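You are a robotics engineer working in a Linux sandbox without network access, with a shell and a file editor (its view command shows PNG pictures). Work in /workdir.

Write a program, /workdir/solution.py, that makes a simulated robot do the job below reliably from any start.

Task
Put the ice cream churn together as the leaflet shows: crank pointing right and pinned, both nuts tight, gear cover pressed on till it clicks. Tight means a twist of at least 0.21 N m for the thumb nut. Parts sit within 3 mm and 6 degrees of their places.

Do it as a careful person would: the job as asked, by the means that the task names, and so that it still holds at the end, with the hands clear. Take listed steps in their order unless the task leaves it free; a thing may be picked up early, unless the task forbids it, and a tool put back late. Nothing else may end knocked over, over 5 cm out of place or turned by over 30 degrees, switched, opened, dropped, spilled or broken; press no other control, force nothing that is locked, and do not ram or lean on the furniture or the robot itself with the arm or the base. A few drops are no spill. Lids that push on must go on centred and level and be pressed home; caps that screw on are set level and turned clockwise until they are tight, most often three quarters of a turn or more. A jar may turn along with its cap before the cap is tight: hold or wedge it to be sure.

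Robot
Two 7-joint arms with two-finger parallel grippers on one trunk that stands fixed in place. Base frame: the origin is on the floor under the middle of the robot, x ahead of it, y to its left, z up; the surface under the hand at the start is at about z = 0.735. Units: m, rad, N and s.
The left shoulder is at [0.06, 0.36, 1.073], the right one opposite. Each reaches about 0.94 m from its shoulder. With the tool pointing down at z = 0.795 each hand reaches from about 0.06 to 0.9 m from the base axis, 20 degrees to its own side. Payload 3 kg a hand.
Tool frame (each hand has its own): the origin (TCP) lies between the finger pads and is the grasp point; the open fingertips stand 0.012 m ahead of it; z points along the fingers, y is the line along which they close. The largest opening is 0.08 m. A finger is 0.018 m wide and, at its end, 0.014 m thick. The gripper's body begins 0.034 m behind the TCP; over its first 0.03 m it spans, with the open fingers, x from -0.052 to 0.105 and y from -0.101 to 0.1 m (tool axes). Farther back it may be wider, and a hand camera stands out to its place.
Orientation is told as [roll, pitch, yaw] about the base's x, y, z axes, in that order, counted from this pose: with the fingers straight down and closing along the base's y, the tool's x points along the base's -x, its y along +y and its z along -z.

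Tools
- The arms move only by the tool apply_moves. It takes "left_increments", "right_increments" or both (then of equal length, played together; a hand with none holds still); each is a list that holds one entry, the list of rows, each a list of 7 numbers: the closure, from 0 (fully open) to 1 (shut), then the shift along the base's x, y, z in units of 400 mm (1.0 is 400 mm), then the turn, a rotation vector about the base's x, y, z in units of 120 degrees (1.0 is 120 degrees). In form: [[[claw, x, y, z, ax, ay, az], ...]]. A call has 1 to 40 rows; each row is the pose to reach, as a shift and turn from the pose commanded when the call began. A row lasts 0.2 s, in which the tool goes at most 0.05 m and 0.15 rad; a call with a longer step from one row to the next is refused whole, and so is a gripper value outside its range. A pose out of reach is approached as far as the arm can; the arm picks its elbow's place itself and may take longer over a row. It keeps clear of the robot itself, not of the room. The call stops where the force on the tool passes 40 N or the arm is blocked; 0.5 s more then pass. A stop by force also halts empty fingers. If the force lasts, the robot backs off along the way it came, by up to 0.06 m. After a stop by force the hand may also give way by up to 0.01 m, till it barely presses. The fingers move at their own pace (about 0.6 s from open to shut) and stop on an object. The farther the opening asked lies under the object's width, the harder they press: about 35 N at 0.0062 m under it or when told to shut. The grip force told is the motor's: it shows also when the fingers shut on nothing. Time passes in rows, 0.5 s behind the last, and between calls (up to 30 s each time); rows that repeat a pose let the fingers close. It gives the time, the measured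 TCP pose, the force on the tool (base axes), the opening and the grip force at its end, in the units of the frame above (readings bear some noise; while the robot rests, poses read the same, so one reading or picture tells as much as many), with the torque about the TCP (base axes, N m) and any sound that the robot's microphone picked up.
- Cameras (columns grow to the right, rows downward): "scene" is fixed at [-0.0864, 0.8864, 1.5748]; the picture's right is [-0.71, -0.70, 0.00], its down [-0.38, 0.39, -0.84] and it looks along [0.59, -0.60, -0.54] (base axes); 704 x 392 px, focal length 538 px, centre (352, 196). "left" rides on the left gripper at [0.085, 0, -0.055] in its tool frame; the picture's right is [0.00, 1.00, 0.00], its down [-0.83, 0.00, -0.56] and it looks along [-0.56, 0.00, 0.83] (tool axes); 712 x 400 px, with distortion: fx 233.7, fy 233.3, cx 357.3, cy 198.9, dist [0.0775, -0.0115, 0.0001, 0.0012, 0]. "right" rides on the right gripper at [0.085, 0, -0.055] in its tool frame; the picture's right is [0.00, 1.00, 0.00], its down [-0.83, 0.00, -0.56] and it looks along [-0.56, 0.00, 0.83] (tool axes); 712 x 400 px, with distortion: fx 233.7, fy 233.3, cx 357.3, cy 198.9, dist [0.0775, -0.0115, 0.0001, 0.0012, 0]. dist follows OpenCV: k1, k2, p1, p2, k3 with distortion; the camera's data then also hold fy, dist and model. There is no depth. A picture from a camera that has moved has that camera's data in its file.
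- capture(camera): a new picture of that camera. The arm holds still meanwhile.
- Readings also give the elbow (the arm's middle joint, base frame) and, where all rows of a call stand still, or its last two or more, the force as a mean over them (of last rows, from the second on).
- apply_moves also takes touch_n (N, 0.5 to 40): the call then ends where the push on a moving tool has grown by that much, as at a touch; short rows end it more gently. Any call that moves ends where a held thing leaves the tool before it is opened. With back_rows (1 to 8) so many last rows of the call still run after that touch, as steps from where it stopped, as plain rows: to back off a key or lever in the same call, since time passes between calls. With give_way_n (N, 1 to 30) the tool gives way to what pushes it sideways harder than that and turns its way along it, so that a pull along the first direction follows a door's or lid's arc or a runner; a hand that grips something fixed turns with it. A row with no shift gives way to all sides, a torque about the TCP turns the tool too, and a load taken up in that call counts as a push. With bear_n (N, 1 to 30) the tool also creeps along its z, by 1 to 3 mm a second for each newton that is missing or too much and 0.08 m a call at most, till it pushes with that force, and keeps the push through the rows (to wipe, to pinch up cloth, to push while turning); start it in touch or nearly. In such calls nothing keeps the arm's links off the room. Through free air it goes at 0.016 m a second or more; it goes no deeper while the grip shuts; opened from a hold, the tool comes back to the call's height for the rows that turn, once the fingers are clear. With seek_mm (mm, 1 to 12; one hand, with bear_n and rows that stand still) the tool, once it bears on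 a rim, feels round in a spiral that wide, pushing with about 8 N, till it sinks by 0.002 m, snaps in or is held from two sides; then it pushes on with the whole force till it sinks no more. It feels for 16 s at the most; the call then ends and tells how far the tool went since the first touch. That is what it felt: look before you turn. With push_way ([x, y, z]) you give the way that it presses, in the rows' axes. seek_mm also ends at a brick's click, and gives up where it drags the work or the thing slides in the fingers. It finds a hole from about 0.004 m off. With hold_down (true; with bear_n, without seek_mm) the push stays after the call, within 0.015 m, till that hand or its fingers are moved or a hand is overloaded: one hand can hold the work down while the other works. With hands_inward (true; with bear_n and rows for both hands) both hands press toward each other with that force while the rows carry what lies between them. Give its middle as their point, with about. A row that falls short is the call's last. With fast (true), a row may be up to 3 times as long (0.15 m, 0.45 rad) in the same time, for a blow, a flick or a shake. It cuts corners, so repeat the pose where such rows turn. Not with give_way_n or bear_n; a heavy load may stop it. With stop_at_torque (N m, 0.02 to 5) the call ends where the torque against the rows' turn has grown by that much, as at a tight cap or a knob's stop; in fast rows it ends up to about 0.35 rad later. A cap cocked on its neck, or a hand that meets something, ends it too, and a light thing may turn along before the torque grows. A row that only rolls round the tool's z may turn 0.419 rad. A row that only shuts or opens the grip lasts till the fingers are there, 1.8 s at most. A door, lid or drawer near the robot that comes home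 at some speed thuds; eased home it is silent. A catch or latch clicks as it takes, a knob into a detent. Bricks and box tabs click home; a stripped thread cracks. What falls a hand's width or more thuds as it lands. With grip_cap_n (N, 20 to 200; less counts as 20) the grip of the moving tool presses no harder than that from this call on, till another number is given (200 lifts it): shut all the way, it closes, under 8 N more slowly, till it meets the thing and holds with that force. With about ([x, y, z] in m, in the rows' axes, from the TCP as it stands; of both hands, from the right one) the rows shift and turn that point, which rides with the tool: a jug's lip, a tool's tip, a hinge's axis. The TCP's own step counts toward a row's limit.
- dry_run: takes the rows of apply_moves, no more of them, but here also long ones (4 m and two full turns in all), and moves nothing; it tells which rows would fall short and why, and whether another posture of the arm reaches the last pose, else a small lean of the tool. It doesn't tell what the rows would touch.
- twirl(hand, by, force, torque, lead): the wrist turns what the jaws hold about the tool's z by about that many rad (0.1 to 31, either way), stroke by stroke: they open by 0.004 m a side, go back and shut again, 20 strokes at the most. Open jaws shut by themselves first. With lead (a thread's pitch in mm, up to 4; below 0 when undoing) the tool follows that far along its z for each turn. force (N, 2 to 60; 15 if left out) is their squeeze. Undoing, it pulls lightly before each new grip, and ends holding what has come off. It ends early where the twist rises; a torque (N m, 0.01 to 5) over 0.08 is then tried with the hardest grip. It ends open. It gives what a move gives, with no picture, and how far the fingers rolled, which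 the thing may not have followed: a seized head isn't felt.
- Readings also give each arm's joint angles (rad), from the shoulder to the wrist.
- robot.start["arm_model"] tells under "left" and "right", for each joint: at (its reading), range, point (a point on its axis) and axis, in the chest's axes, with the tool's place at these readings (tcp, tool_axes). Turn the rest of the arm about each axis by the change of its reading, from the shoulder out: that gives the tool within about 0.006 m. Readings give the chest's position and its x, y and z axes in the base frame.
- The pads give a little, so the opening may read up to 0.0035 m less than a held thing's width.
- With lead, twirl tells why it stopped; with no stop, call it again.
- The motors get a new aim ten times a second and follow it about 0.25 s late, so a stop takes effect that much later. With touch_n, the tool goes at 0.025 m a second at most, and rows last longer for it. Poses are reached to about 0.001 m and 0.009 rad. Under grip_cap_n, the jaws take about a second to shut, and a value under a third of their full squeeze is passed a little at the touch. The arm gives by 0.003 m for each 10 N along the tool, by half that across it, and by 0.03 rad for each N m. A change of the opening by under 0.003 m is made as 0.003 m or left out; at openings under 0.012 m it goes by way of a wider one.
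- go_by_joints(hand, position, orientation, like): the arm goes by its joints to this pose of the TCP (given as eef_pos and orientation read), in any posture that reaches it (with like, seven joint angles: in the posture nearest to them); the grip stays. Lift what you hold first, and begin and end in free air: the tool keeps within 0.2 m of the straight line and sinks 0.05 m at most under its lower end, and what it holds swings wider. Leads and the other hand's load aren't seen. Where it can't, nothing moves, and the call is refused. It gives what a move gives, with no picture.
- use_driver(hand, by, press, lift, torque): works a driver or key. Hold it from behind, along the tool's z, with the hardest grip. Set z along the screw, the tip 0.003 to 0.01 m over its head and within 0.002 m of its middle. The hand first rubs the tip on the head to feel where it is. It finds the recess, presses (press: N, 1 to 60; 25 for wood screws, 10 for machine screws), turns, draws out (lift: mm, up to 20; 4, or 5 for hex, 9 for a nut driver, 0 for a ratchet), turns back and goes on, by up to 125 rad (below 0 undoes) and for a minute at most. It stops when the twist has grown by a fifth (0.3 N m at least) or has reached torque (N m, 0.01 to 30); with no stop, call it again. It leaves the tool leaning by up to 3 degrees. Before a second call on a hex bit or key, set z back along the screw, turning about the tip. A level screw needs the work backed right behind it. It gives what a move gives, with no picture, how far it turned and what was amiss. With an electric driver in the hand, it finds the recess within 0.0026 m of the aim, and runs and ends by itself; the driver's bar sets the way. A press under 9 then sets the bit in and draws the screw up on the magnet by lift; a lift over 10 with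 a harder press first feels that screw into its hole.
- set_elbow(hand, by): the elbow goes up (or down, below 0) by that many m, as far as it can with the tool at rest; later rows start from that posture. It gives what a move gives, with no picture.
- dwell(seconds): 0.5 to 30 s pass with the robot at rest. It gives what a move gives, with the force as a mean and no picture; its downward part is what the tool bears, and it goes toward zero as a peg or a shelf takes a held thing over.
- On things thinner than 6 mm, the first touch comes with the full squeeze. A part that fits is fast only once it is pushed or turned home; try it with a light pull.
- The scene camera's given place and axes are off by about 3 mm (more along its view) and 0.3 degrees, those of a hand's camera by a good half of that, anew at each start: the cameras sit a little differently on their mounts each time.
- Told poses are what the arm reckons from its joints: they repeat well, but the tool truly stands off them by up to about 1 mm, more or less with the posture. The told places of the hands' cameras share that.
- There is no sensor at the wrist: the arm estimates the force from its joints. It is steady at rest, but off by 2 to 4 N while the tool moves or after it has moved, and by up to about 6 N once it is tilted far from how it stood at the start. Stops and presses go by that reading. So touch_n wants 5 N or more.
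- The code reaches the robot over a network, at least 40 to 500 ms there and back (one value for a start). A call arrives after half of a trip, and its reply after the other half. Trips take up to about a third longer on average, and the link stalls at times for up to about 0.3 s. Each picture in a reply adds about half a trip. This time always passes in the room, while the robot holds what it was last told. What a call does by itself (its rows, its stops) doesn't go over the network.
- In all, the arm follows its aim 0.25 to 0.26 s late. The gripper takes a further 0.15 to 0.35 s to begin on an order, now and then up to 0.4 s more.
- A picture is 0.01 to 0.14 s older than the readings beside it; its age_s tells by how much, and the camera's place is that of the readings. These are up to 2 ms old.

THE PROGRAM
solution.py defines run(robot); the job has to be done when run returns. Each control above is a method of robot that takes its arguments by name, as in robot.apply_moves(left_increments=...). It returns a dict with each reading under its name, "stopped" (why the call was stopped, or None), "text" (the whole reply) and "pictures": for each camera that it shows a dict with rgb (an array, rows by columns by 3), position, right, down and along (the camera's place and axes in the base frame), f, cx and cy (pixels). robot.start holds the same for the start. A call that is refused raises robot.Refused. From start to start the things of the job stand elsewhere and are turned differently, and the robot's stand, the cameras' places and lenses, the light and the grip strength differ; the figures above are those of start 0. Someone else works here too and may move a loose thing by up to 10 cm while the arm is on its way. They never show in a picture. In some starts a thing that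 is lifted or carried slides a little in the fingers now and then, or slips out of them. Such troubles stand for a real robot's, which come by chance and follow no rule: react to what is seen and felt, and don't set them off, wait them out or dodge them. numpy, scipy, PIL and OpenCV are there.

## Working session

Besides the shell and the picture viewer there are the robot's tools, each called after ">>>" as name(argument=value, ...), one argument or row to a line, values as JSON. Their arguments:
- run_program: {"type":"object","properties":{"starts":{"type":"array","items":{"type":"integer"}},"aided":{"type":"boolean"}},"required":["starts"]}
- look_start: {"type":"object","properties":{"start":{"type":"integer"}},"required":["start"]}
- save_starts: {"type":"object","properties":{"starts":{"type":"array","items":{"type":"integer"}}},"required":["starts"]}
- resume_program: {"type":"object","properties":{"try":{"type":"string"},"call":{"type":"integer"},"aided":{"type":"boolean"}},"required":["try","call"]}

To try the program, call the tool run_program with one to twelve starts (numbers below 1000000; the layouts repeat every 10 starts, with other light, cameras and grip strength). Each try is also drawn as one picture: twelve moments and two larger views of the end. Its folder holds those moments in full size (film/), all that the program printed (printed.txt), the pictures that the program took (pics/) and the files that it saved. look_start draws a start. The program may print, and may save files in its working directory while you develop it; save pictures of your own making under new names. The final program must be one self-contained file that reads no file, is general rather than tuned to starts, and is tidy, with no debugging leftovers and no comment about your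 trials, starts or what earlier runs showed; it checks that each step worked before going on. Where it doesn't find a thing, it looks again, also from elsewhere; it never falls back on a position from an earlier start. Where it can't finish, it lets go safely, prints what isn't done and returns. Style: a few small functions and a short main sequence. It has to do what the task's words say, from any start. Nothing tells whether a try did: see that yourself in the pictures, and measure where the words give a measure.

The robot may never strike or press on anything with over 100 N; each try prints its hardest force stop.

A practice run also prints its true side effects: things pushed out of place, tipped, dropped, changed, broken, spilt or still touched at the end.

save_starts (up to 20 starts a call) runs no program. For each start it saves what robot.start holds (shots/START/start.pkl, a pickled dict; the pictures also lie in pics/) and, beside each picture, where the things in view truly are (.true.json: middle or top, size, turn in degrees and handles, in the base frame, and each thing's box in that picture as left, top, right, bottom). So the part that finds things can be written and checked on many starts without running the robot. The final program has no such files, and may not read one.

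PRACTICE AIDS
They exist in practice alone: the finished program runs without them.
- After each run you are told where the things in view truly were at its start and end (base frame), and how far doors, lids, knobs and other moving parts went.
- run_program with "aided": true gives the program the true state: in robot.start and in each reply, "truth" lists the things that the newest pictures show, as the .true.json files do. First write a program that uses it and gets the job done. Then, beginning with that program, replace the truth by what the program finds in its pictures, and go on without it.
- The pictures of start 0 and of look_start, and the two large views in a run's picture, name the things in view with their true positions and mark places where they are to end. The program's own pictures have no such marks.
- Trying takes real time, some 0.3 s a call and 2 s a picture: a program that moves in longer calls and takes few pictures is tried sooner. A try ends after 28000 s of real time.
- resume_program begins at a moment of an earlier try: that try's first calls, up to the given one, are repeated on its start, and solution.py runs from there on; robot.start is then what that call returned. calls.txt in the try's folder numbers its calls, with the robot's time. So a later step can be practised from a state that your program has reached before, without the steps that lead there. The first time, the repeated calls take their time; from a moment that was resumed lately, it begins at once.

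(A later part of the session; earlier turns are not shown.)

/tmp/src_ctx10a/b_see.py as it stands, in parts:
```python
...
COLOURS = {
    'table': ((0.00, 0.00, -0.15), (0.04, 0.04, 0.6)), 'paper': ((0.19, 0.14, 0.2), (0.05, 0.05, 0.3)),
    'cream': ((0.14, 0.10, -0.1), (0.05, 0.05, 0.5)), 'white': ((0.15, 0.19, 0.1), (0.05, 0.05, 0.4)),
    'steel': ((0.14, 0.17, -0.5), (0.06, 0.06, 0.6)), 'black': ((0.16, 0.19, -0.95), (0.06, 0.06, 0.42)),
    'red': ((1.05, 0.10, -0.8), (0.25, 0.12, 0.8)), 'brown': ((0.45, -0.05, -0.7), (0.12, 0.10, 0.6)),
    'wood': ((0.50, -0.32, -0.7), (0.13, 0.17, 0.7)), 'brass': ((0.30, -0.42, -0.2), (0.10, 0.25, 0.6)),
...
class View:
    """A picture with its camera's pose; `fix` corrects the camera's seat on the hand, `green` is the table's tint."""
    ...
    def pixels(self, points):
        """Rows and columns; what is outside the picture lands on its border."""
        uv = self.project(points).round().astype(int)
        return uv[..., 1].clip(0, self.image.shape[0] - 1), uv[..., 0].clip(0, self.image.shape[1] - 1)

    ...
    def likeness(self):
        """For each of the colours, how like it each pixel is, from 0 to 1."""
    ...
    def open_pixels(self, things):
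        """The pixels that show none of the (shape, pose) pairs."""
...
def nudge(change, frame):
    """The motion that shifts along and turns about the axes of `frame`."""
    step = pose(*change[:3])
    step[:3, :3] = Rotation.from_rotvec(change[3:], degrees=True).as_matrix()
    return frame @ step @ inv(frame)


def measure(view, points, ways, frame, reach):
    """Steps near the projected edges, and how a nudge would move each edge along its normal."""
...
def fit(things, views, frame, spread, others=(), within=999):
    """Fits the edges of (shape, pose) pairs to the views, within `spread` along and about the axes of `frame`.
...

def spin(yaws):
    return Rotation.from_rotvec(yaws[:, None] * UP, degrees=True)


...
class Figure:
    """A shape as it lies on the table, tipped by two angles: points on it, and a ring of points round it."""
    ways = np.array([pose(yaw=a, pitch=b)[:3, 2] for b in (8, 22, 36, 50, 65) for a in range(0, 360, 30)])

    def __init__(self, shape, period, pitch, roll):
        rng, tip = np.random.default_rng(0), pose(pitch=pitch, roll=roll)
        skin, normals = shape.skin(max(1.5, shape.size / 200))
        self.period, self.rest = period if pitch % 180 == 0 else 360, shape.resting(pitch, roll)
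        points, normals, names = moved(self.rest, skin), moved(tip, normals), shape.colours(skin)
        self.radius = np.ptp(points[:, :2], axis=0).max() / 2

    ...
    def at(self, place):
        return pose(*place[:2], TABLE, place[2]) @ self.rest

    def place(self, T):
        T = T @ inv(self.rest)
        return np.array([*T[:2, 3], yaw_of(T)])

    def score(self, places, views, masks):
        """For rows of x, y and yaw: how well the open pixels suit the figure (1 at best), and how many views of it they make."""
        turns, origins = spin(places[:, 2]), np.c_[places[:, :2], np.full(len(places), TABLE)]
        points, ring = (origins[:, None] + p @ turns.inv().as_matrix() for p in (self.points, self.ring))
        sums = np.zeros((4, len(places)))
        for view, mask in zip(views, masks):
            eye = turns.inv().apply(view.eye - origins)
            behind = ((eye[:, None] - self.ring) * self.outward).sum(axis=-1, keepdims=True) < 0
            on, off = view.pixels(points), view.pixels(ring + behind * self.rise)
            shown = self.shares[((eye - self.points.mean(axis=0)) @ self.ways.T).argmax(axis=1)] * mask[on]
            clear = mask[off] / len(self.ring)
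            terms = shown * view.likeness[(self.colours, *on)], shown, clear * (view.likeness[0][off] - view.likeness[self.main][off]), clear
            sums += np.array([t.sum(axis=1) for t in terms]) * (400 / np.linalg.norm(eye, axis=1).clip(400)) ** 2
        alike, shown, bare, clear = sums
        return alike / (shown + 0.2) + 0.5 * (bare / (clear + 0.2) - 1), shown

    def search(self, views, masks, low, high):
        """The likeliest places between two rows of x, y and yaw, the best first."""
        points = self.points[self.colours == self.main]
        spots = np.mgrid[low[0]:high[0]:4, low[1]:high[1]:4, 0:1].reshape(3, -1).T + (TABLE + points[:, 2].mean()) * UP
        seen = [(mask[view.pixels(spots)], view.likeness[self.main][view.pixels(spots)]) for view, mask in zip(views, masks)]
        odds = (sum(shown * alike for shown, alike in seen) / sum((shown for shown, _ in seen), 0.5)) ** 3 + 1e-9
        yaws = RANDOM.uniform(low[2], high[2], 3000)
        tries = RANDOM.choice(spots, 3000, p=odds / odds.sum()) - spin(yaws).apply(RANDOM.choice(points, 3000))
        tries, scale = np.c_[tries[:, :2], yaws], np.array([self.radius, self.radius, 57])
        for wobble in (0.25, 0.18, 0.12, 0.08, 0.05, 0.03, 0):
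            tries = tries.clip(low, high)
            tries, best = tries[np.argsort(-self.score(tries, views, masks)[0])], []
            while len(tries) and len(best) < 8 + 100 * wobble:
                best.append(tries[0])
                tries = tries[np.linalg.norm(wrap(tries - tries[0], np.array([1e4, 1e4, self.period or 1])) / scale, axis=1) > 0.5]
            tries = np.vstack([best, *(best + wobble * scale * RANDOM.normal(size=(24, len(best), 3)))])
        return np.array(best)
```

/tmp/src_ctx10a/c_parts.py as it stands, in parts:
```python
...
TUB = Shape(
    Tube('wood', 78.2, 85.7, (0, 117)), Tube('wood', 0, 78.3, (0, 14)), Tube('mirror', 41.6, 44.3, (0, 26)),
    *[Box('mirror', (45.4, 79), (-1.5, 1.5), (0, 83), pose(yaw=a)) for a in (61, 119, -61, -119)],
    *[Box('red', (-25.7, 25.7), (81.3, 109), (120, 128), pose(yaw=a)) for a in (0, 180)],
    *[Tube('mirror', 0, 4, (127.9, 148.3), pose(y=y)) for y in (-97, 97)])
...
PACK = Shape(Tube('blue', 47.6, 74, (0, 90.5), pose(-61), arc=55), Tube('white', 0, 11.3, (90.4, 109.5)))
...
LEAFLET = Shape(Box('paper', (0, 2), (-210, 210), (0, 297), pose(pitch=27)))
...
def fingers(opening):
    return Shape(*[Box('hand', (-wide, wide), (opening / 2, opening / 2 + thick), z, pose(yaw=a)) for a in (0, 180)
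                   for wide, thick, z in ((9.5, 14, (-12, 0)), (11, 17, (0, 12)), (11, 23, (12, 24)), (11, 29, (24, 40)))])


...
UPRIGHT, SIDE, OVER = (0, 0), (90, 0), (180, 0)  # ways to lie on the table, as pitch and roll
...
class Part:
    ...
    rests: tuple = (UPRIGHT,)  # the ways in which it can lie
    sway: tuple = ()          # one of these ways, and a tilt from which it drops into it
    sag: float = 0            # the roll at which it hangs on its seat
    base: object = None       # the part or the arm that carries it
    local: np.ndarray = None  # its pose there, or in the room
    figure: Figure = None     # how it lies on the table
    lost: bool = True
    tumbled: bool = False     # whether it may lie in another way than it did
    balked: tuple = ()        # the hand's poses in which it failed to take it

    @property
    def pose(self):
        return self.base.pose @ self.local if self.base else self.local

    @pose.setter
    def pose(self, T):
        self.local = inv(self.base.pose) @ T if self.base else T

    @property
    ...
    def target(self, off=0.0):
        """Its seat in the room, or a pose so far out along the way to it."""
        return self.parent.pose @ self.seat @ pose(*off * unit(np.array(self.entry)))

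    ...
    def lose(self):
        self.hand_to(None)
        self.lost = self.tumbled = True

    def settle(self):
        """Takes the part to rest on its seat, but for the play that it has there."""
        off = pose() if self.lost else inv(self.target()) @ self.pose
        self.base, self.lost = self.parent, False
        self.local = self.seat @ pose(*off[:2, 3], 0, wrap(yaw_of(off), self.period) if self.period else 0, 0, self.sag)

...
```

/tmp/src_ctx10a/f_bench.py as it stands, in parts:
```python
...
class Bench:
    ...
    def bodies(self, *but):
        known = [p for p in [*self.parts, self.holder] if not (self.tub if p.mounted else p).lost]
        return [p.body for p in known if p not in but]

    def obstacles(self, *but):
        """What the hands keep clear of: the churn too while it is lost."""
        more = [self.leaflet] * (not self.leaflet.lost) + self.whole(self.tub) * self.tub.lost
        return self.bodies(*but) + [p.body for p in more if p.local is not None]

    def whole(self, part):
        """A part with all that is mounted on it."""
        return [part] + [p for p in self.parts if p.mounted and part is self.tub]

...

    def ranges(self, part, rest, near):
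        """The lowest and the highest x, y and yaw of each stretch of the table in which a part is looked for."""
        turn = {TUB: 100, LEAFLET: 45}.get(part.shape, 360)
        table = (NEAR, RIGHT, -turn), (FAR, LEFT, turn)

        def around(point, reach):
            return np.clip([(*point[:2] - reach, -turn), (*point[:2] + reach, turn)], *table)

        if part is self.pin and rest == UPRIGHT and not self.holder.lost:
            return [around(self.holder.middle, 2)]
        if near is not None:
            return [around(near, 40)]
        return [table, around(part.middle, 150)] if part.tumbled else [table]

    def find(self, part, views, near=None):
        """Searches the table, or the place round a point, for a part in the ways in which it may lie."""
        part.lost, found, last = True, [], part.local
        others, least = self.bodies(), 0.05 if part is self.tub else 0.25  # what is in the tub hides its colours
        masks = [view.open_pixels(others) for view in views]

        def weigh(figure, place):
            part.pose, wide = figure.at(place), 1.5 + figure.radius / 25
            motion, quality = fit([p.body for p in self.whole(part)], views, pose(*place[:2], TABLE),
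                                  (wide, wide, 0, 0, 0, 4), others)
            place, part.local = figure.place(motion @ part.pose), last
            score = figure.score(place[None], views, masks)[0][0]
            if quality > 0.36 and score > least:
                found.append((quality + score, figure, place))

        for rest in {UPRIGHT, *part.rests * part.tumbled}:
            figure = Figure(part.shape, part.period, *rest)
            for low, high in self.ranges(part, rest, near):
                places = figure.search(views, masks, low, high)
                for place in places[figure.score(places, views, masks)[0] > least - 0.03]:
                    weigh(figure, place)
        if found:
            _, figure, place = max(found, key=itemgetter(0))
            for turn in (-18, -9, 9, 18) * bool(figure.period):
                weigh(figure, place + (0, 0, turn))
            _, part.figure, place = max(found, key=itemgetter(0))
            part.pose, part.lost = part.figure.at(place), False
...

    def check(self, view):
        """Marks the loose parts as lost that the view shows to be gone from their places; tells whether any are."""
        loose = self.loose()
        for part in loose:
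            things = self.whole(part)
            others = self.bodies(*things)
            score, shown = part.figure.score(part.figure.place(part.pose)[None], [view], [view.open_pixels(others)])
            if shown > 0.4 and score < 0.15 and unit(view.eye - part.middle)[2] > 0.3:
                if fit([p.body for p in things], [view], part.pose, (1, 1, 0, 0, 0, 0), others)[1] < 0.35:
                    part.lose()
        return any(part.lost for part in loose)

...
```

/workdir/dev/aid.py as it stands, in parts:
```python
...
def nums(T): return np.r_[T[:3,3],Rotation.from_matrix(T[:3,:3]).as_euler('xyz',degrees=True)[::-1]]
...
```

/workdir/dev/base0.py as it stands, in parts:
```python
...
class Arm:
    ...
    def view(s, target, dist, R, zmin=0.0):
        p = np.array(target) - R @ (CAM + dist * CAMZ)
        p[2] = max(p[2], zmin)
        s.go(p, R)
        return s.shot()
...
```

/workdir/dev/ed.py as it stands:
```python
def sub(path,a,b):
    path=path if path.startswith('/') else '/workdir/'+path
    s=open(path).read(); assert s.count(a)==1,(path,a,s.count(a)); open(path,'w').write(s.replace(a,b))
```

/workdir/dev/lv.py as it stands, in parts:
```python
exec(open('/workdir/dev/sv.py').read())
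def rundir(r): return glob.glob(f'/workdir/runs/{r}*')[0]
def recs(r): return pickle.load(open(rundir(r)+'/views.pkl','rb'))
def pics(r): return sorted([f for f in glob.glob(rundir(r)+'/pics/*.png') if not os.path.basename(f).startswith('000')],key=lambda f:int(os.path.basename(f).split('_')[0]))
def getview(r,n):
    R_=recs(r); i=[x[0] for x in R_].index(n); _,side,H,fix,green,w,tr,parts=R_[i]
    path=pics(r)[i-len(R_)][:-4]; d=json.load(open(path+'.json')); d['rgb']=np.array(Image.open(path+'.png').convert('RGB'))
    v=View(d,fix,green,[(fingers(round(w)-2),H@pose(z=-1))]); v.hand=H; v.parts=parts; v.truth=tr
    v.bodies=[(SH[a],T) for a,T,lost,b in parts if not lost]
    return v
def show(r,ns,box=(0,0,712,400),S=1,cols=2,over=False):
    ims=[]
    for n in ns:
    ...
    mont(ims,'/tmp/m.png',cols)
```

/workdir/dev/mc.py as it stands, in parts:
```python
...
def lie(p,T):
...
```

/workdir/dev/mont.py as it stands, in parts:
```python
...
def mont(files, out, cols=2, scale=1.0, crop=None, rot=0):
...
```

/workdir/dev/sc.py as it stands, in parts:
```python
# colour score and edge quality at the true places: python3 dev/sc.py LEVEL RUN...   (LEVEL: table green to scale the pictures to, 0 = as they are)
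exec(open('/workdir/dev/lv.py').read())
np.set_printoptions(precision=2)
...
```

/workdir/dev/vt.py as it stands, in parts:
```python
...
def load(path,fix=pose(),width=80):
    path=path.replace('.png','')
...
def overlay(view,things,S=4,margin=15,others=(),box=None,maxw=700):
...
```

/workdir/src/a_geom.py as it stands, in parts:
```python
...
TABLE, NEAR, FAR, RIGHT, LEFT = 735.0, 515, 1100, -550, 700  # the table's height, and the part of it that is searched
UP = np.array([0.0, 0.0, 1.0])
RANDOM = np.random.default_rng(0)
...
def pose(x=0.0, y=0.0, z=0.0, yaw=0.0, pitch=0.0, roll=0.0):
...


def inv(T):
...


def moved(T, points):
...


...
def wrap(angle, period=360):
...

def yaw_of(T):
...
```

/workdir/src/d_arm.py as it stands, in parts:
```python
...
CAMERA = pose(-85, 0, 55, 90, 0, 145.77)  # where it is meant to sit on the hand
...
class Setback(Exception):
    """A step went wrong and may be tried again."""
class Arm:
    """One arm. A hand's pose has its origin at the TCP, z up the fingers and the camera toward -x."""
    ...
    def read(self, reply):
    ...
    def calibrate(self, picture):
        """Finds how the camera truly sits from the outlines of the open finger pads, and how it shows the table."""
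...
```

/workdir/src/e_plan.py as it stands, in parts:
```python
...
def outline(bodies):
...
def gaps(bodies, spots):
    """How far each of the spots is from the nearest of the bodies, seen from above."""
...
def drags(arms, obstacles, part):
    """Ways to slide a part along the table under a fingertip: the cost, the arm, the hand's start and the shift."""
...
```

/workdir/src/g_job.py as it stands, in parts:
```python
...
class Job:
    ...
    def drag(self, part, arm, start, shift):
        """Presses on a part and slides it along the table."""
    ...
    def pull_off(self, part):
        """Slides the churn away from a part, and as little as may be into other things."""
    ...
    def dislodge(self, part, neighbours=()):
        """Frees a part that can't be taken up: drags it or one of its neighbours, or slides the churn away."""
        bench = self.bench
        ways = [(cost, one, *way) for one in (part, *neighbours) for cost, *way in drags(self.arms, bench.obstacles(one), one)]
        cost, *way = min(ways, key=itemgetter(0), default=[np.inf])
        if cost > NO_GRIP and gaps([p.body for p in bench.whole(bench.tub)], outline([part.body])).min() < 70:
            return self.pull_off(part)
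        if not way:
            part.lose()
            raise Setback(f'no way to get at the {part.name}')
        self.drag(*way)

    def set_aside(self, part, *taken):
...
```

```bash
cd /workdir; export OMP_NUM_THREADS=1 OPENBLAS_NUM_THREADS=1; cp -r src /tmp/src_ctx10b; cat > /tmp/e.py <<'EOF'
exec(open('/workdir/dev/ed.py').read())
sub('src/g_job.py','''        ways = [(cost, one, *way) for one in (part, *neighbours) for cost, *way in drags(self.arms, bench.obstacles(one), one)]
        cost, *way = min(ways, key=itemgetter(0), default=[np.inf])
        if cost > NO_GRIP and gaps([p.body for p in bench.whole(bench.tub)], outline([part.body])).min() < 70:
            return self.pull_off(part)
        if not way:
            part.lose()
            raise Setback(f'no way to get at the {part.name}')
        self.drag(*way)
''','''        ways = [(cost, one, way) for one in (part, *neighbours) for cost, *way in drags(self.arms, bench.obstacles(one), one)]
        if gaps([p.body for p in bench.whole(bench.tub)], outline([part.body])).min() < 110:
            ways.append((NO_GRIP, bench.tub, None))
        if not ways:
            part.lose()
            raise Setback(f'no way to get at the {part.name}')
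        _, one, way = min(ways, key=lambda way: way[0] + 6 * way[1].slides)
        one.slides += 1
        return self.drag(one, *way) if way else self.pull_off(part)
''')
sub('src/c_parts.py','''    balked: tuple = ()        # the hand's poses in which it failed to take it
''','''    balked: tuple = ()        # the hand's poses in which it failed to take it
    slides: int = 0           # how often it was slid along the table to make room
''')
EOF
python /tmp/e.py; grep -n "figure\|Figure\|spin(" src/*.py | grep -v "^src/b_see"; cat dev/sv.py; grep -n "\.at(\|\.place(" dev/{mc,p1,aid,ls2,lv,sv}.py | cut -c1-140
```

```text
src/c_parts.py:86:    figure: Figure = None     # how it lies on the table
src/f_bench.py:37:                part.local, part.figure, twin.local, twin.figure = twin.local, twin.figure, part.local, part.figure
src/f_bench.py:59:        def weigh(figure, place):
src/f_bench.py:60:            part.pose, wide = figure.at(place), 1.5 + figure.radius / 25
src/f_bench.py:63:            place, part.local = figure.place(motion @ part.pose), last
src/f_bench.py:64:            score = figure.score(place[None], views, masks)[0][0]
src/f_bench.py:66:                found.append((quality + score, figure, place))
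src/f_bench.py:69:            figure = Figure(part.shape, part.period, *rest)
src/f_bench.py:71:                places = figure.search(views, masks, low, high)
src/f_bench.py:72:                for place in places[figure.score(places, views, masks)[0] > least - 0.03]:
src/f_bench.py:73:                    weigh(figure, place)
src/f_bench.py:75:            _, figure, place = max(found, key=itemgetter(0))
src/f_bench.py:76:            for turn in (-18, -9, 9, 18) * bool(figure.period):
src/f_bench.py:77:                weigh(figure, place + (0, 0, turn))
src/f_bench.py:78:            _, part.figure, place = max(found, key=itemgetter(0))
src/f_bench.py:79:            part.pose, part.lost = part.figure.at(place), False
src/f_bench.py:89:            score, shown = part.figure.score(part.figure.place(part.pose)[None], [view], [view.open_pixels(others)])
src/f_bench.py:129:        self.tub.pose = self.tub.figure.at(self.tub.figure.place(motion @ self.tub.pose))
src/g_job.py:96:        planned, H, turn = part.pose, part.pose @ grip, 2 * bool(part.figure.period)
src/g_job.py:105:        if part.shape is GEAR and part.figure.period < 360:
exec(open('/workdir/dev/vt.py').read())
class R: pass
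def survey_data(n,run='020'):
    out,start=pickle.load(open(f'/workdir/runs/{run}_start{n}/survey.pkl','rb'))
    r=R(); r.start=start; arms={s:Arm(r,s) for s in('left','right')}
    for s in arms: arms[s].calibrate(start['pictures'][s])
    views=[View(pic,fix,arms[side].green,[(fingers(round(w)-2),H@pose(z=-1))]) for side,H,fix,w,tr,pic in out]
    things={}
    for tr in [start['truth']]+[o[4] for o in out]:
        for t in tr:
            if t['name'] in NAMES: things[(t['name'],tuple(t['centre']))]=truthpose(t)
    return views,list(things.values()),start
SH=dict(tub=TUB,can=CAN,dasher=DASHER,lid=LID,pack=PACK,frame=FRAME,gear=GEAR,crank=CRANK,pin=PIN,nut=NUT,cover=COVER,leaflet=LEAFLET)
PER=dict(tub=180,can=0,dasher=90,lid=0,pack=360,frame=360,gear=90,crank=360,pin=0,nut=0,cover=0,leaflet=360)
dev/mc.py:14:    ax=T[:3,2]; yaw=F.place(T)[2] if p.period or abs(ax[2])>0.99 else np.degrees(np.arctan2(ax[1],ax[0]))
dev/mc.py:15:    p.base=None; p.local=F.at([*moved(T,p.shape.middle)[:2],yaw])
dev/mc.py:23:        xy=start+along*(WORK_SPOT[:2,3]-start)+rng.normal(size=2)*rng.choice([20,50]); T=F.at([*xy,rng.uniform(0,360)]); pts=mo
dev/mc.py:27:    return job,p,'%d %s %s (%.0f %.0f %.0f) tub %.0f'%(seed,p.name,rest,*F.place(T),np.linalg.norm(xy-WORK_SPOT[:2,3]))
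dev/p1.py:21:        rest=min(p.rests,key=lambda r:np.linalg.norm(pose(pitch=r[0],roll=r[1])[2,:3]-plan.end[2,:3])); F=Figure(p.shape,p.peri
dev/p1.py:29:            p.local=T0 if rest==UPRIGHT else Figure(p.shape,p.period,*rest).at([*T0[:2,3]+[0,-25*(p.name=='pin')],rng.uniform(0
```

```bash
cd /workdir; export OMP_NUM_THREADS=1 OPENBLAS_NUM_THREADS=1; cat > /tmp/e.py <<'EOF'
exec(open('/workdir/dev/ed.py').read())
b='src/b_see.py'
sub(b,'''def spin(yaws):
    return Rotation.from_rotvec(yaws[:, None] * UP, degrees=True)
''','''def spin(angles):
    return Rotation.from_euler('ZYX', angles, degrees=True)
''')
sub(b,'''    """A shape as it lies on the table, tipped by two angles: points on it, and a ring of points round it."""
''','''    """A shape as it lies, tipped by two angles: points on it, and a ring of points round it.

    A place of it is a row of x, y, z, yaw, pitch and roll.
    """
''')
sub(b,'''        return pose(*place[:2], TABLE, place[2]) @ self.rest
''','''        return pose(*place) @ self.rest
''')
sub(b,'''        return np.array([*T[:2, 3], yaw_of(T)])
''','''        return np.r_[T[:3, 3], Rotation.from_matrix(T[:3, :3]).as_euler('ZYX', degrees=True)]
''')
sub(b,'''        """For rows of x, y and yaw: how well the open pixels suit the figure (1 at best), and how many views of it they make."""
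        turns, origins = spin(places[:, 2]), np.c_[places[:, :2], np.full(len(places), TABLE)]
''','''        """For each place: how well the open pixels suit the figure (1 at best), and how many views of it they make."""
        origins, turns = places[:, :3], spin(places[:, 3:])
''')
sub(b,'''        """The likeliest places between two rows of x, y and yaw, the best first."""
        points = self.points[self.colours == self.main]
        spots = np.mgrid[low[0]:high[0]:4, low[1]:high[1]:4, 0:1].reshape(3, -1).T + (TABLE + points[:, 2].mean()) * UP
''','''        """The likeliest places between a lowest and a highest one, the best first."""
        points = self.points[self.colours == self.main]
        spots = np.mgrid[[slice(a, b + 1, 4) for a, b in zip(low[:3], high)]].reshape(3, -1).T + points[:, 2].mean() * UP
''')
sub(b,'''        yaws = RANDOM.uniform(low[2], high[2], 3000)
        tries = RANDOM.choice(spots, 3000, p=odds / odds.sum()) - spin(yaws).apply(RANDOM.choice(points, 3000))
        tries, scale = np.c_[tries[:, :2], yaws], np.array([self.radius, self.radius, 57])
''','''        angles = RANDOM.uniform(low[3:], high[3:], (3000, 3))
        tries = RANDOM.choice(spots, 3000, p=odds / odds.sum()) - spin(angles).apply(RANDOM.choice(points, 3000))
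        tries, scale = np.c_[tries, angles], np.repeat([self.radius, 57], 3)
        periods = np.array([1e4, 1e4, 1e4, self.period or 1, 360, 360])
''')
sub(b,'''wrap(tries - tries[0], np.array([1e4, 1e4, self.period or 1]))''','''wrap(tries - tries[0], periods)''')
sub(b,'''size=(24, len(best), 3)''','''size=(24, len(best), 6)''')
f='src/f_bench.py'
s=open(f).read()
a=s.index('    def ranges('); z=s.index('    def check(')
s=s[:a]+'''    def ranges(self, part, rest, near):
        """The lowest and the highest place of each stretch of the table in which a part is looked for."""
        turn = {TUB: 100, LEAFLET: 45}.get(part.shape, 360)
        table = np.array([(NEAR, RIGHT, TABLE, -turn, 0, 0), (FAR, LEFT, TABLE, turn, 0, 0)])

        def around(point, reach):
            return np.c_[point[:2] + [[-reach], [reach]], table[:, 2:]].clip(*table)

        if part is self.pin and rest == UPRIGHT and not self.holder.lost:
            return [around(self.holder.middle, 2)]
        if near is not None:
            return [around(near, 40)]
        return [table, around(part.middle, 150)] if part.tumbled else [table]

    def search(self, part, views, masks, ranges, least):
        """Looks for a part within ranges of places, by the way in which it lies; it is lost unless its colours score so much."""
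        found, last, others = [], part.local, self.bodies(*self.whole(part))

        def weigh(figure, place, free):
            spread = free[[0, 1, 2, 5, 4, 3]] * np.repeat([1.5 + figure.radius / 25, 4], 3)
            for _ in range(1 + free[2]):
                part.pose = figure.at(place)
                motion, quality = fit([p.body for p in self.whole(part)], views, pose(*place[:3]), spread, others)
                place, part.local = figure.place(motion @ part.pose), last
            score = figure.score(place[None], views, masks)[0][0]
            if quality > 0.36 and score > least:
                found.append((quality + score, figure, place, free))

        for rest, (low, high) in ranges:
            figure = Figure(part.shape, part.period, *rest)
            places = figure.search(views, masks, low, high)
            for place in places[figure.score(places, views, masks)[0] > least - 0.03]:
                weigh(figure, place, high > low)
        part.lost = not found
        if found:
            _, figure, place, free = max(found, key=itemgetter(0))
            for turn in (-18, -9, 9, 18) * bool(figure.period):
                weigh(figure, place + (0, 0, 0, turn, 0, 0), free)
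            _, part.figure, place, _ = max(found, key=itemgetter(0))
            part.pose = part.figure.at(place)

    def find(self, part, views, near=None):
        """Searches the table, or the place round a point, for a part in the ways in which it may lie."""
        part.lost = True
        ranges = [(rest, box) for rest in {UPRIGHT, *part.rests * part.tumbled} for box in self.ranges(part, rest, near)]
        masks = [view.open_pixels(self.bodies()) for view in views]
        self.search(part, views, masks, ranges, 0.05 if part is self.tub else 0.25)  # what is in the tub hides its colours
        if part is self.pin and self.holder.lost:
            self.holder.local, self.holder.lost = part.local, part.lost

    def find_perched(self, part, views):
        """Searches on top of the churn for a part that has fallen there."""
        box = np.r_[self.tub.pose[:3, 3] + 85 * UP, 0, 0, 0] + np.outer([-1, 1], [130, 130, 70, 180, 35, 35])
        twins = [p.body for p in self.parts if p.shape is part.shape and not p.lost]
        self.search(part, views, [view.open_pixels(twins) for view in views], [(rest, box) for rest in part.rests], -0.3)

'''+s[z:]
open(f,'w').write(s)
sub(f,'''        self.tub.pose = self.tub.figure.at(self.tub.figure.place(motion @ self.tub.pose))
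''','''        T = motion @ self.tub.pose
        self.tub.pose = pose(*T[:2, 3], self.tub.pose[2, 3], yaw_of(T))
''')
sub('dev/mc.py','F.place(T)[2] if','F.place(T)[3] if'); sub('dev/mc.py','F.at([*moved(T,p.shape.middle)[:2],yaw])','F.at([*moved(T,p.shape.middle)[:2],TABLE,yaw])')
sub('dev/mc.py','F.at([*xy,rng.uniform(0,360)])','F.at([*xy,TABLE,rng.uniform(0,360)])'); sub('dev/mc.py','*F.place(T),','*F.place(T)[[0,1,3]],')
EOF
python /tmp/e.py; cat dev/vt.py | head -40; ls runs/052_start103/pics | grep png | head -3;  ls runs/052_start103/pics | grep png | sed -n 55,75p | tr '\n' ' '; awk '$4=="capture"{n++; if($1>=174 && $1<=240) printf "%s:%d ",$1,n}' runs/052_start103/calls.txt
```

```text
import sys, json, glob, time, os, pickle
sys.path.insert(0,'/workdir/dev')
from PIL import Image
from mont import mont
for f in sorted(glob.glob('/workdir/src/*.py')): exec(compile(open(f).read(),f,'exec'))
np.set_printoptions(precision=1,suppress=True,linewidth=200)
MOUNT=np.eye(4); MOUNT[:3,:3]=np.array([[0,1,0],[-0.8268,0,-0.5625],[-0.5625,0,0.8268]]).T; MOUNT[:3,3]=[85,0,-55]
def nums(T): return np.r_[T[:3,3],Rotation.from_matrix(T[:3,:3]).as_euler('xyz',degrees=True)[::-1]]
def load(path,fix=pose(),width=80):
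    path=path.replace('.png','')
    d=json.load(open(path+'.json')); d['rgb']=np.array(Image.open(path+'.png').convert('RGB'))
    v=View(d,fix); v.d=d; v.path=path
    if 'scene' not in path:
        v.hand=v.pose@inv(fix)@inv(MOUNT)@np.diag([-1.,1,-1,1]); v.screens=[(fingers(round(width)-2),v.hand@pose(z=-1))]
    return v
def overlay(view,things,S=4,margin=15,others=(),box=None,maxw=700):
    uv=view.project(visible_edges(view,things,others,view.eye,9999)[0]); H,W=view.image.shape[:2]
    if len(uv)==0 and not box: return np.zeros((10,10,3),np.uint8)
    if box: x0,y0,x1,y1=box
    else: x0,y0=np.maximum(uv.min(0)-margin,0).astype(int); x1,y1=np.minimum(uv.max(0)+margin,[W,H]).astype(int)
    S=min(S,maxw/max(x1-x0,y1-y0))
    im=cv2.resize(view.image[y0:y1,x0:x1],None,fx=S,fy=S,interpolation=cv2.INTER_CUBIC).clip(0,255).astype(np.uint8)
    for u in (uv-[x0,y0]+0.5)*S-0.5: cv2.circle(im,tuple(np.round(u*16).astype(int)),12 if S>2 else 7,(255,0,255),-1,cv2.LINE_AA,4)
    return im
NAMES={'churn tub':'tub','cream can':'can','churn dasher':'dasher','can lid':'lid','freezer pack':'pack','gear frame':'frame','drive gear':'gear','churn crank':'crank','crank pin':'pin','thumb nut':'nut','gear cover':'cover','leaflet':'leaflet'}
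OFF={'frame':(30,0),'crank':(30,35),'pack':(10,0),'leaflet':(-96,0)}
def truthpose(t):
    n=NAMES[t['name']]; return n,pose(t['centre'][0]*1000,t['centre'][1]*1000,t['foot_top_z'][0]*1000,t['yaw']+90)@pose(*OFF.get(n,(0,0)))
def startthings(s):
    out={}
    for c in ('scene','left','right'):
        for t in json.load(open(f'/workdir/shots/{s}/pics/000_{c}.true.json'))['things']:
            if t['name'] in NAMES: out[(t['name'],tuple(t['centre']))]=truthpose(t)
    return [list(x) for x in out.values()]
class FakeRobot:
    def __init__(s,n): s.start=pickle.load(open(f'/workdir/shots/{n}/start.pkl','rb'))
000_left.png
000_right.png
000_scene.png
247_left.png 249_left.png 251_left.png 254_right.png 256_right.png 260_left.png 262_left.png 264_left.png 268_right.png 270_right.png 273_right.png 277_left.png 280_left.png 283_left.png 286_left.png 288_left.png 291_right.png 293_right.png 296_left.png 298_left.png 301_left.png 174:39 180:40 182:41 185:42 187:43 190:44 192:45 194:46 197:47 199:48 201:49 205:50 209:51 213:52 215:53 217:54 220:55 222:56 225:57 227:58 229:59 233:60 235:61 237:62 
```

```bash
cd /workdir; export OMP_NUM_THREADS=1 OPENBLAS_NUM_THREADS=1; cat > dev/cl.py <<'EOF'
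# views of a run of the clean file: cview(run, call number)
exec(open('/workdir/dev/lv.py').read())
def readpic(path):
    d=json.load(open(path[:-4]+'.json')); d['rgb']=np.array(Image.open(path).convert('RGB')); return d
@cache
def calib(r,side):
    a=Arm.__new__(Arm); a.bias=np.zeros(3); a.pose=pose(); a.calibrate(readpic(rundir(r)+f'/pics/000_{side}.png')); return a
def cview(r,n,w=80):
    caps=[int(l.split()[0]) for l in open(rundir(r)+'/calls.txt') if l.split()[-1:]==['capture']]
    path=pics(r)[caps.index(n)]; d=readpic(path); a=calib(r,path[:-4].split('_')[-1]); H=View(d).pose@inv(CAMERA)
    v=View(d,a.fix,a.green,[(fingers(round(w)-2),H@pose(z=-1))]); v.hand=H; return v
EOF
cat > /tmp/a.py <<'EOF'
exec(open('/workdir/dev/cl.py').read())
views=[cview('052_start103',n) for n in (205,209,213)]
B=Bench(); B.tub.local,B.tub.lost=pose(726,79,735,-3),False
for p in B.parts[1:4]: p.settle()
p=B.parts[4]
for k in range(3):
    p.lost=True; t=time.time(); B.find_perched(p,views); print(p.lost,time.time()-t, None if p.lost else (nums(p.pose),p.middle,B.measure(p,views,(1,1,1,1,1,1)),p.figure.score(p.figure.place(p.pose)[None],views,[v.open_pixels([]) for v in views])))
mont([overlay(v,[p.body] if not p.lost else [B.tub.body],2,60,B.bodies(p,B.tub)) for v in views],'/tmp/m.png',3)
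EOF
python /tmp/a.py
```

```text
True 6.755521059036255 None
True 5.888764381408691 None
True 5.9198243618011475 None
```

View /tmp/m.png

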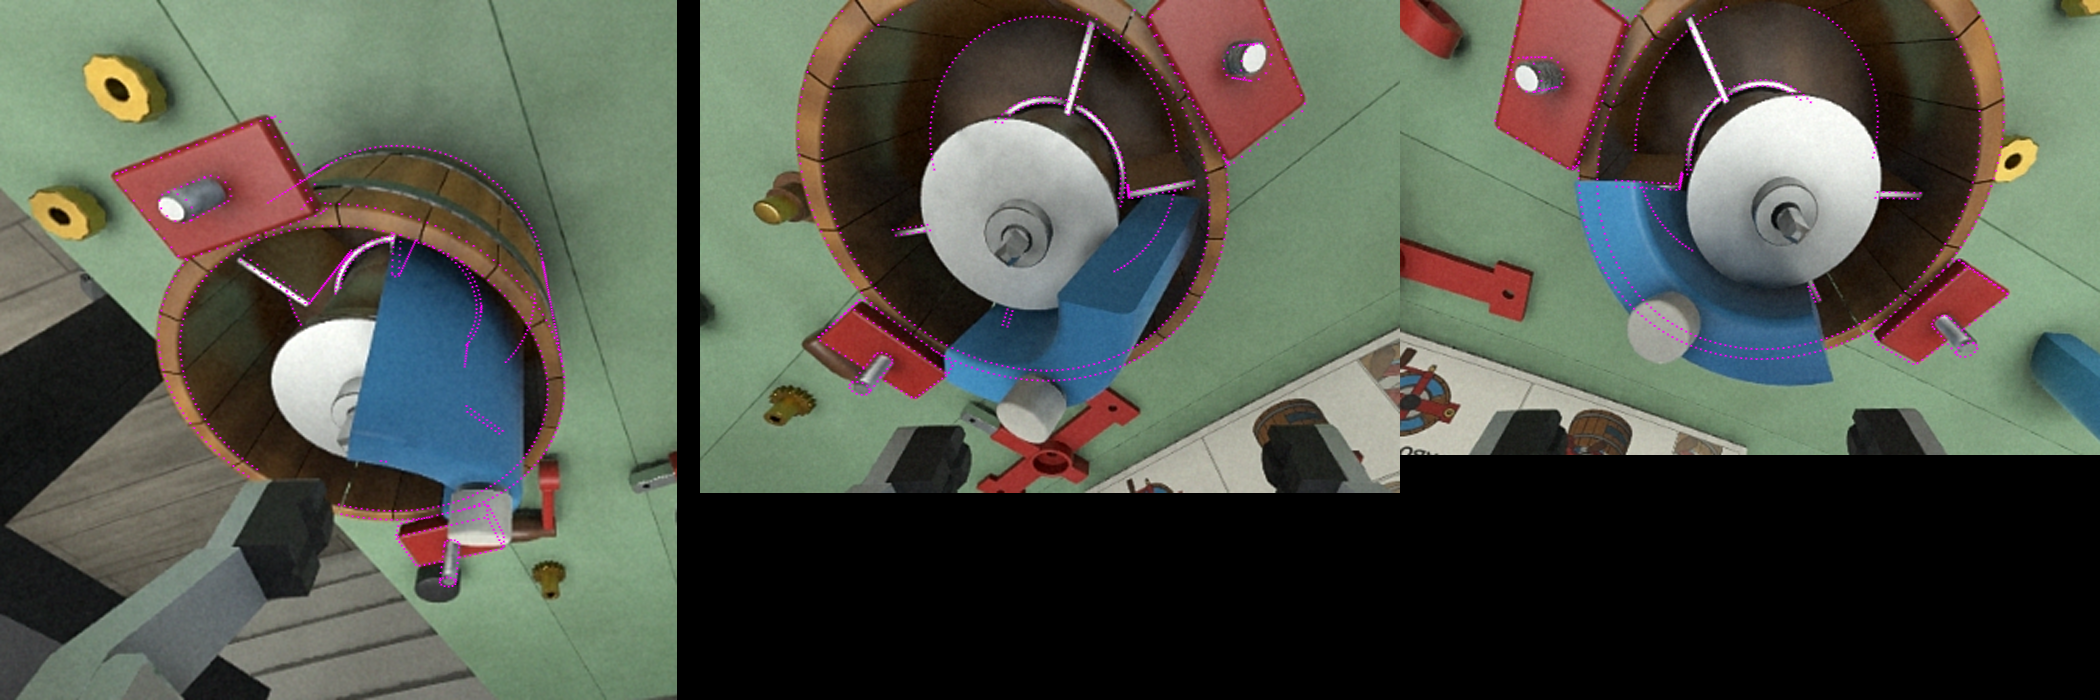

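```bash
cd /workdir; export OMP_NUM_THREADS=1 OPENBLAS_NUM_THREADS=1; cat > /tmp/a.py <<'EOF'
exec(open('/workdir/dev/cl.py').read())
views=[cview('052_start103',n) for n in (205,209,213)]
B=Bench(); B.tub.local,B.tub.lost=pose(726,79,735,-3),False
for p in B.parts[1:4]: p.settle()
p=B.parts[4]; F=Figure(PACK,360,0,0); masks=[v.open_pixels([]) for v in views]
box = np.r_[B.tub.pose[:3, 3] + 85 * UP, 0, 0, 0] + np.outer([-1, 1], [130, 130, 70, 180, 35, 35])
for k in range(2):
  pl=F.search(views,masks,*box); sc=F.score(pl,views,masks)
  for x,s,sh in zip(pl,*sc):
    T=F.at(x); qs=[]
    for w in (8,5,3):
        m,q=fit([(PACK,T)],views,pose(*moved(T,PACK.middle)),[w]*3+[w]*3,B.bodies()); T=m@T; qs.append(round(q,2))
    print(x,round(s,2),round(sh,1),qs,F.place(T),F.score(F.place(T)[None],views,masks)[0].round(2))
  print()
T=F.at([768,70,792,-3,0,-12])
for w in (8,5,3,2):
    m,q=fit([(PACK,T)],views,pose(*moved(T,PACK.middle)),[w]*3+[w]*3,B.bodies()); T=m@T; print(q,F.place(T),F.score(F.place(T)[None],views,masks))
EOF
python /tmp/a.py
```

```text
[820.9  86.1 802.1 153.6  35.  -35. ] 0.34 2.9 [np.float64(0.17), np.float64(0.2), np.float64(0.25)] [793.3  74.9 803.1 163.7  17.2 -29.8] [-0.1]
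[809.9  28.8 818.1  -4.2 -34.3 -12.5] 0.3 2.8 [np.float64(0.23), np.float64(0.24), np.float64(0.25)] [805.5  36.9 809.5  -8.4 -27.4  -2.7] [0.1]
[806.   -7.6 790.6 178.4  34.8  35. ] 0.29 2.9 [np.float64(0.21), np.float64(0.22), np.float64(0.23)] [794.8   0.3 783.2 179.9  26.8  36.4] [0.1]
[809.1  32.3 802.9 -26.3 -32.4  -0.4] 0.29 2.9 [np.float64(0.24), np.float64(0.26), np.float64(0.26)] [802.7  34.2 800.4 -39.  -25.8   4.4] [0.1]
[809.6  92.2 819.3  -4.6 -35.   26.4] 0.28 2.9 [np.float64(0.22), np.float64(0.32), np.float64(0.34)] [788.7  82.9 813.8 -10.2 -16.7  21.8] [0.2]
[818.7 111.8 785.9 173.3  35.  -35. ] 0.27 2.9 [np.float64(0.17), np.float64(0.22), np.float64(0.24)] [ 799.2  124.9  771.4 -166.7   34.2  -26.8] [0.1]
[821.8  73.5 806.8 -31.7 -27.3  26.7] 0.25 2.9 [np.float64(0.22), np.float64(0.25), np.float64(0.26)] [804.8  61.1 813.5 -22.7 -25.9  19.6] [0.1]
[ 775.8  165.2  811.  -167.2   35.   -32.5] 0.24 2.9 [np.float64(0.22), np.float64(0.23), np.float64(0.22)] [ 767.6  166.7  802.6 -167.8   32.2  -34.7] [0.2]

[824.4  88.3 793.1 149.8  35.  -35. ] 0.34 2.9 [np.float64(0.18), np.float64(0.19), np.float64(0.19)] [826.   95.3 791.6 147.2  35.9 -29.7] [0.2]
[806.6  28.1 814.3  -9.3 -35.   -9.4] 0.33 2.9 [np.float64(0.21), np.float64(0.25), np.float64(0.26)] [791.1  44.7 807.6 -21.1 -21.    6.2] [0.1]
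[814.3  43.9 800.1 -24.8 -33.8   6.5] 0.31 2.9 [np.float64(0.22), np.float64(0.24), np.float64(0.26)] [800.7  33.5 790.4 -26.1 -22.5  -4.4] [0.1]
[810.3  81.  817.   -3.5 -35.   17.7] 0.29 2.9 [np.float64(0.26), np.float64(0.27), np.float64(0.26)] [806.5  76.6 816.2  -6.8 -30.5  16.8] [0.2]
[ 779.1  172.8  821.3 -163.5   35.   -24.4] 0.26 2.9 [np.float64(0.19), np.float64(0.2), np.float64(0.21)] [ 775.4  163.9  819.9 -163.5   30.   -22.1] [0.2]
[818.4 106.8 773.8 170.   35.  -34.7] 0.26 2.9 [np.float64(0.22), np.float64(0.24), np.float64(0.24)] [ 805.7   97.5  770.6 -178.    32.7  -20.5] [0.1]
[817.  100.6 823.  150.1  35.  -32.6] 0.25 2.9 [np.float64(0.17), np.float64(0.18), np.float64(0.19)] [812.7 115.  828.2 153.5  37.3 -39. ] [0.2]
[814.8  95.6 800.7 171.9  35.  -19.8] 0.23 2.9 [np.float64(0.18), np.float64(0.19), np.float64(0.19)] [810.5 100.  783.6 171.1  32.1 -21.9] [0.1]

0.2603902098627371 [771.8  76.4 787.7  -1.7   0.9  -8.6] (array([-0.1]), array([2.9]))
0.26137313304268406 [771.6  76.5 787.8  -1.7   0.9  -8.5] (array([-0.1]), array([2.9]))
0.2633077907396361 [771.6  76.5 787.9  -1.6   1.   -8.5] (array([-0.1]), array([2.9]))
0.2624782113293818 [771.6  76.5 787.8  -1.6   1.   -8.5] (array([-0.1]), array([2.9]))
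```

```bash
cd /workdir; export OMP_NUM_THREADS=1 OPENBLAS_NUM_THREADS=1; cat > /tmp/pc.py <<'EOF'
def likely_poses(shape, views, near, reach):
    """Poses near a given one in which a shape would cover the most of its colours in the views, the best first."""
    skin, normals = shape.skin(max(1.5, shape.size / 200))
    pick = RANDOM.choice(len(skin), 150)
    points, normals = skin[pick] - shape.middle, normals[pick]
    colours = [list(COLOURS).index(name.replace('mirror', 'steel')) for name in shape.colours(skin[pick])]
    scale = np.repeat([shape.size / 4, 30], 3)
    def score(tries):
        turns = Rotation.from_rotvec(tries[:, 3:], degrees=True).inv().as_matrix() @ near[:3, :3].T
        p, n, total = moved(near, shape.middle + tries[:, None, :3]) + points @ turns, normals @ turns, 0
        for view in views:
            areas = (n * (view.eye - p)).sum(axis=-1).clip(0) / np.linalg.norm(view.eye - p, axis=-1) ** 3
            total += (areas * (view.likeness[(colours, *view.pixels(p))] - THR)).sum(axis=1)
        return total
    tries = RANDOM.normal(size=(6000, 6)) * reach
    for wobble in (0.5, 0.4, 0.3, 0.25, 0.2, 0.15, 0.1, 0.07, 0):
        tries, best = tries[np.argsort(-score(tries))], []
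        while len(tries) and len(best) < 10 + 60 * wobble:
            best.append(tries[0])
            tries = tries[np.linalg.norm((tries - tries[0]) / scale, axis=1) > 0.4]
        tries = np.vstack([best, *(best + wobble * scale * RANDOM.normal(size=(30, len(best), 6)))])
    return [nudge(change, near @ pose(*shape.middle)) @ near for change in best], score(np.array(best))
EOF
cat > /tmp/a.py <<'EOF'
exec(open('/workdir/dev/cl.py').read()); exec(open('/tmp/pc.py').read())
views=[cview('052_start103',n) for n in (205,209,213)]
B=Bench(); B.tub.local,B.tub.lost=pose(726,79,735,-3),False
for p in B.parts[1:4]: p.settle()
p=B.parts[4]; best=(0,0)
for THR in (0.2,0.4):
  t=time.time(); Ts,sc=likely_poses(PACK,views,p.target(52),np.array([25,25,30,20,20,20])); print(time.time()-t)
  for T,s in zip(Ts,sc):
    x=nums(T); qs=[]
    for w in (6,3):
        m,q=fit([(PACK,T)],views,pose(*moved(T,PACK.middle)),[w]*3+[w]*3,B.bodies()); T=m@T; qs.append(float(round(q,2)))
    print(x,round(s*1e3,2),qs,nums(T))
    if q>best[0]: best=q,T
  print(time.time()-t)
mont([overlay(v,[(PACK,best[1])],2,60,B.bodies(p)) for v in views],'/tmp/m.png',3)
EOF
python /tmp/a.py
```

```text
1.0019567012786865
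[777.4 104.8 833.8  60.5 -10.4 -37.5] 2.32 [0.25, 0.26] [775.7  99.7 831.3  62.7  -6.8 -37.7]
[790.9 104.6 849.1  60.9 -26.3 -41.7] 2.24 [0.21, 0.26] [790.3 101.9 847.3  57.8 -25.4 -37.4]
[775.1 115.2 850.1  57.4 -24.4 -31.6] 2.23 [0.27, 0.28] [777.3 121.2 849.9  60.5 -25.  -32.3]
[784.1  67.2 866.3   1.6 -20.6 -47.1] 2.21 [0.24, 0.26] [783.2  62.9 866.1   4.3 -17.2 -52. ]
[789.9 104.9 844.   49.  -31.3 -32.5] 2.09 [0.26, 0.27] [791.9  98.2 847.5  53.6 -26.3 -35.7]
[779.8  59.7 881.8   4.7 -22.4 -59.6] 2.09 [0.24, 0.24] [781.6  60.2 872.8   2.2 -24.2 -52.5]
[782.2  91.5 839.   -3.4 -14.4  22.5] 2.06 [0.29, 0.3] [776.4  86.8 836.3  -5.9  -7.5  22.9]
[795.9  82.2 815.   -6.9 -17.2  18.5] 2.03 [0.66, 0.67] [785.9  86.2 811.8  -6.6  -8.5  22.4]
[787.8  64.6 835.4  21.6 -12.1 -45.2] 2.03 [0.27, 0.26] [788.7  69.3 829.5  23.5 -12.8 -44.3]
[775.1 130.1 850.3  45.6 -35.  -14.3] 2.02 [0.26, 0.27] [780.5 126.3 851.   46.9 -31.8 -18.8]
2.98598051071167
0.4987955093383789
[772.9 111.6 884.5   6.3 -14.7 104.7] 1.45 [0.23, 0.25] [763.1 116.  886.1  17.1 -15.5 104.8]
[777.2 103.8 886.   -3.9 -13.7 103.5] 1.41 [0.22, 0.25] [783.9 105.7 884.  -17.  -11.  104.1]
[767.4 100.5 889.9  -3.7 -23.3 131.2] 1.38 [0.27, 0.27] [767.6 108.9 883.9  -2.6 -23.  125.7]
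[773.6 113.7 895.2   1.8 -13.1 124.4] 1.38 [0.23, 0.24] [774.4 113.4 893.3  -2.1 -10.9 117.9]
[763.3  97.  888.9  -3.  -32.3 135.2] 1.37 [0.23, 0.23] [766.3  99.1 886.9  -6.9 -29.4 135.8]
[777.7  98.  875.9  -5.2 -11.3  88.6] 1.36 [0.23, 0.24] [776.9  94.4 877.2  -0.8 -13.2  90.9]
[776.4  98.5 878.9  -0.5  -1.7 125.3] 1.35 [0.24, 0.25] [778.5 101.9 872.3  -3.7  -1.1 118.8]
[781.1 104.  862.7   3.6 -10.   98.3] 1.35 [0.19, 0.2] [787.1 108.2 862.6  -3.9 -15.1  99.3]
[750.5 101.5 903.   12.3 -30.7 146.9] 1.33 [0.24, 0.22] [748.   98.7 913.6   6.2 -30.4 153.6]
[771.9 115.5 899.2   5.5 -21.7 119.8] 1.33 [0.22, 0.23] [761.4 117.7 901.5   5.4 -25.  114.3]
2.5682036876678467
```

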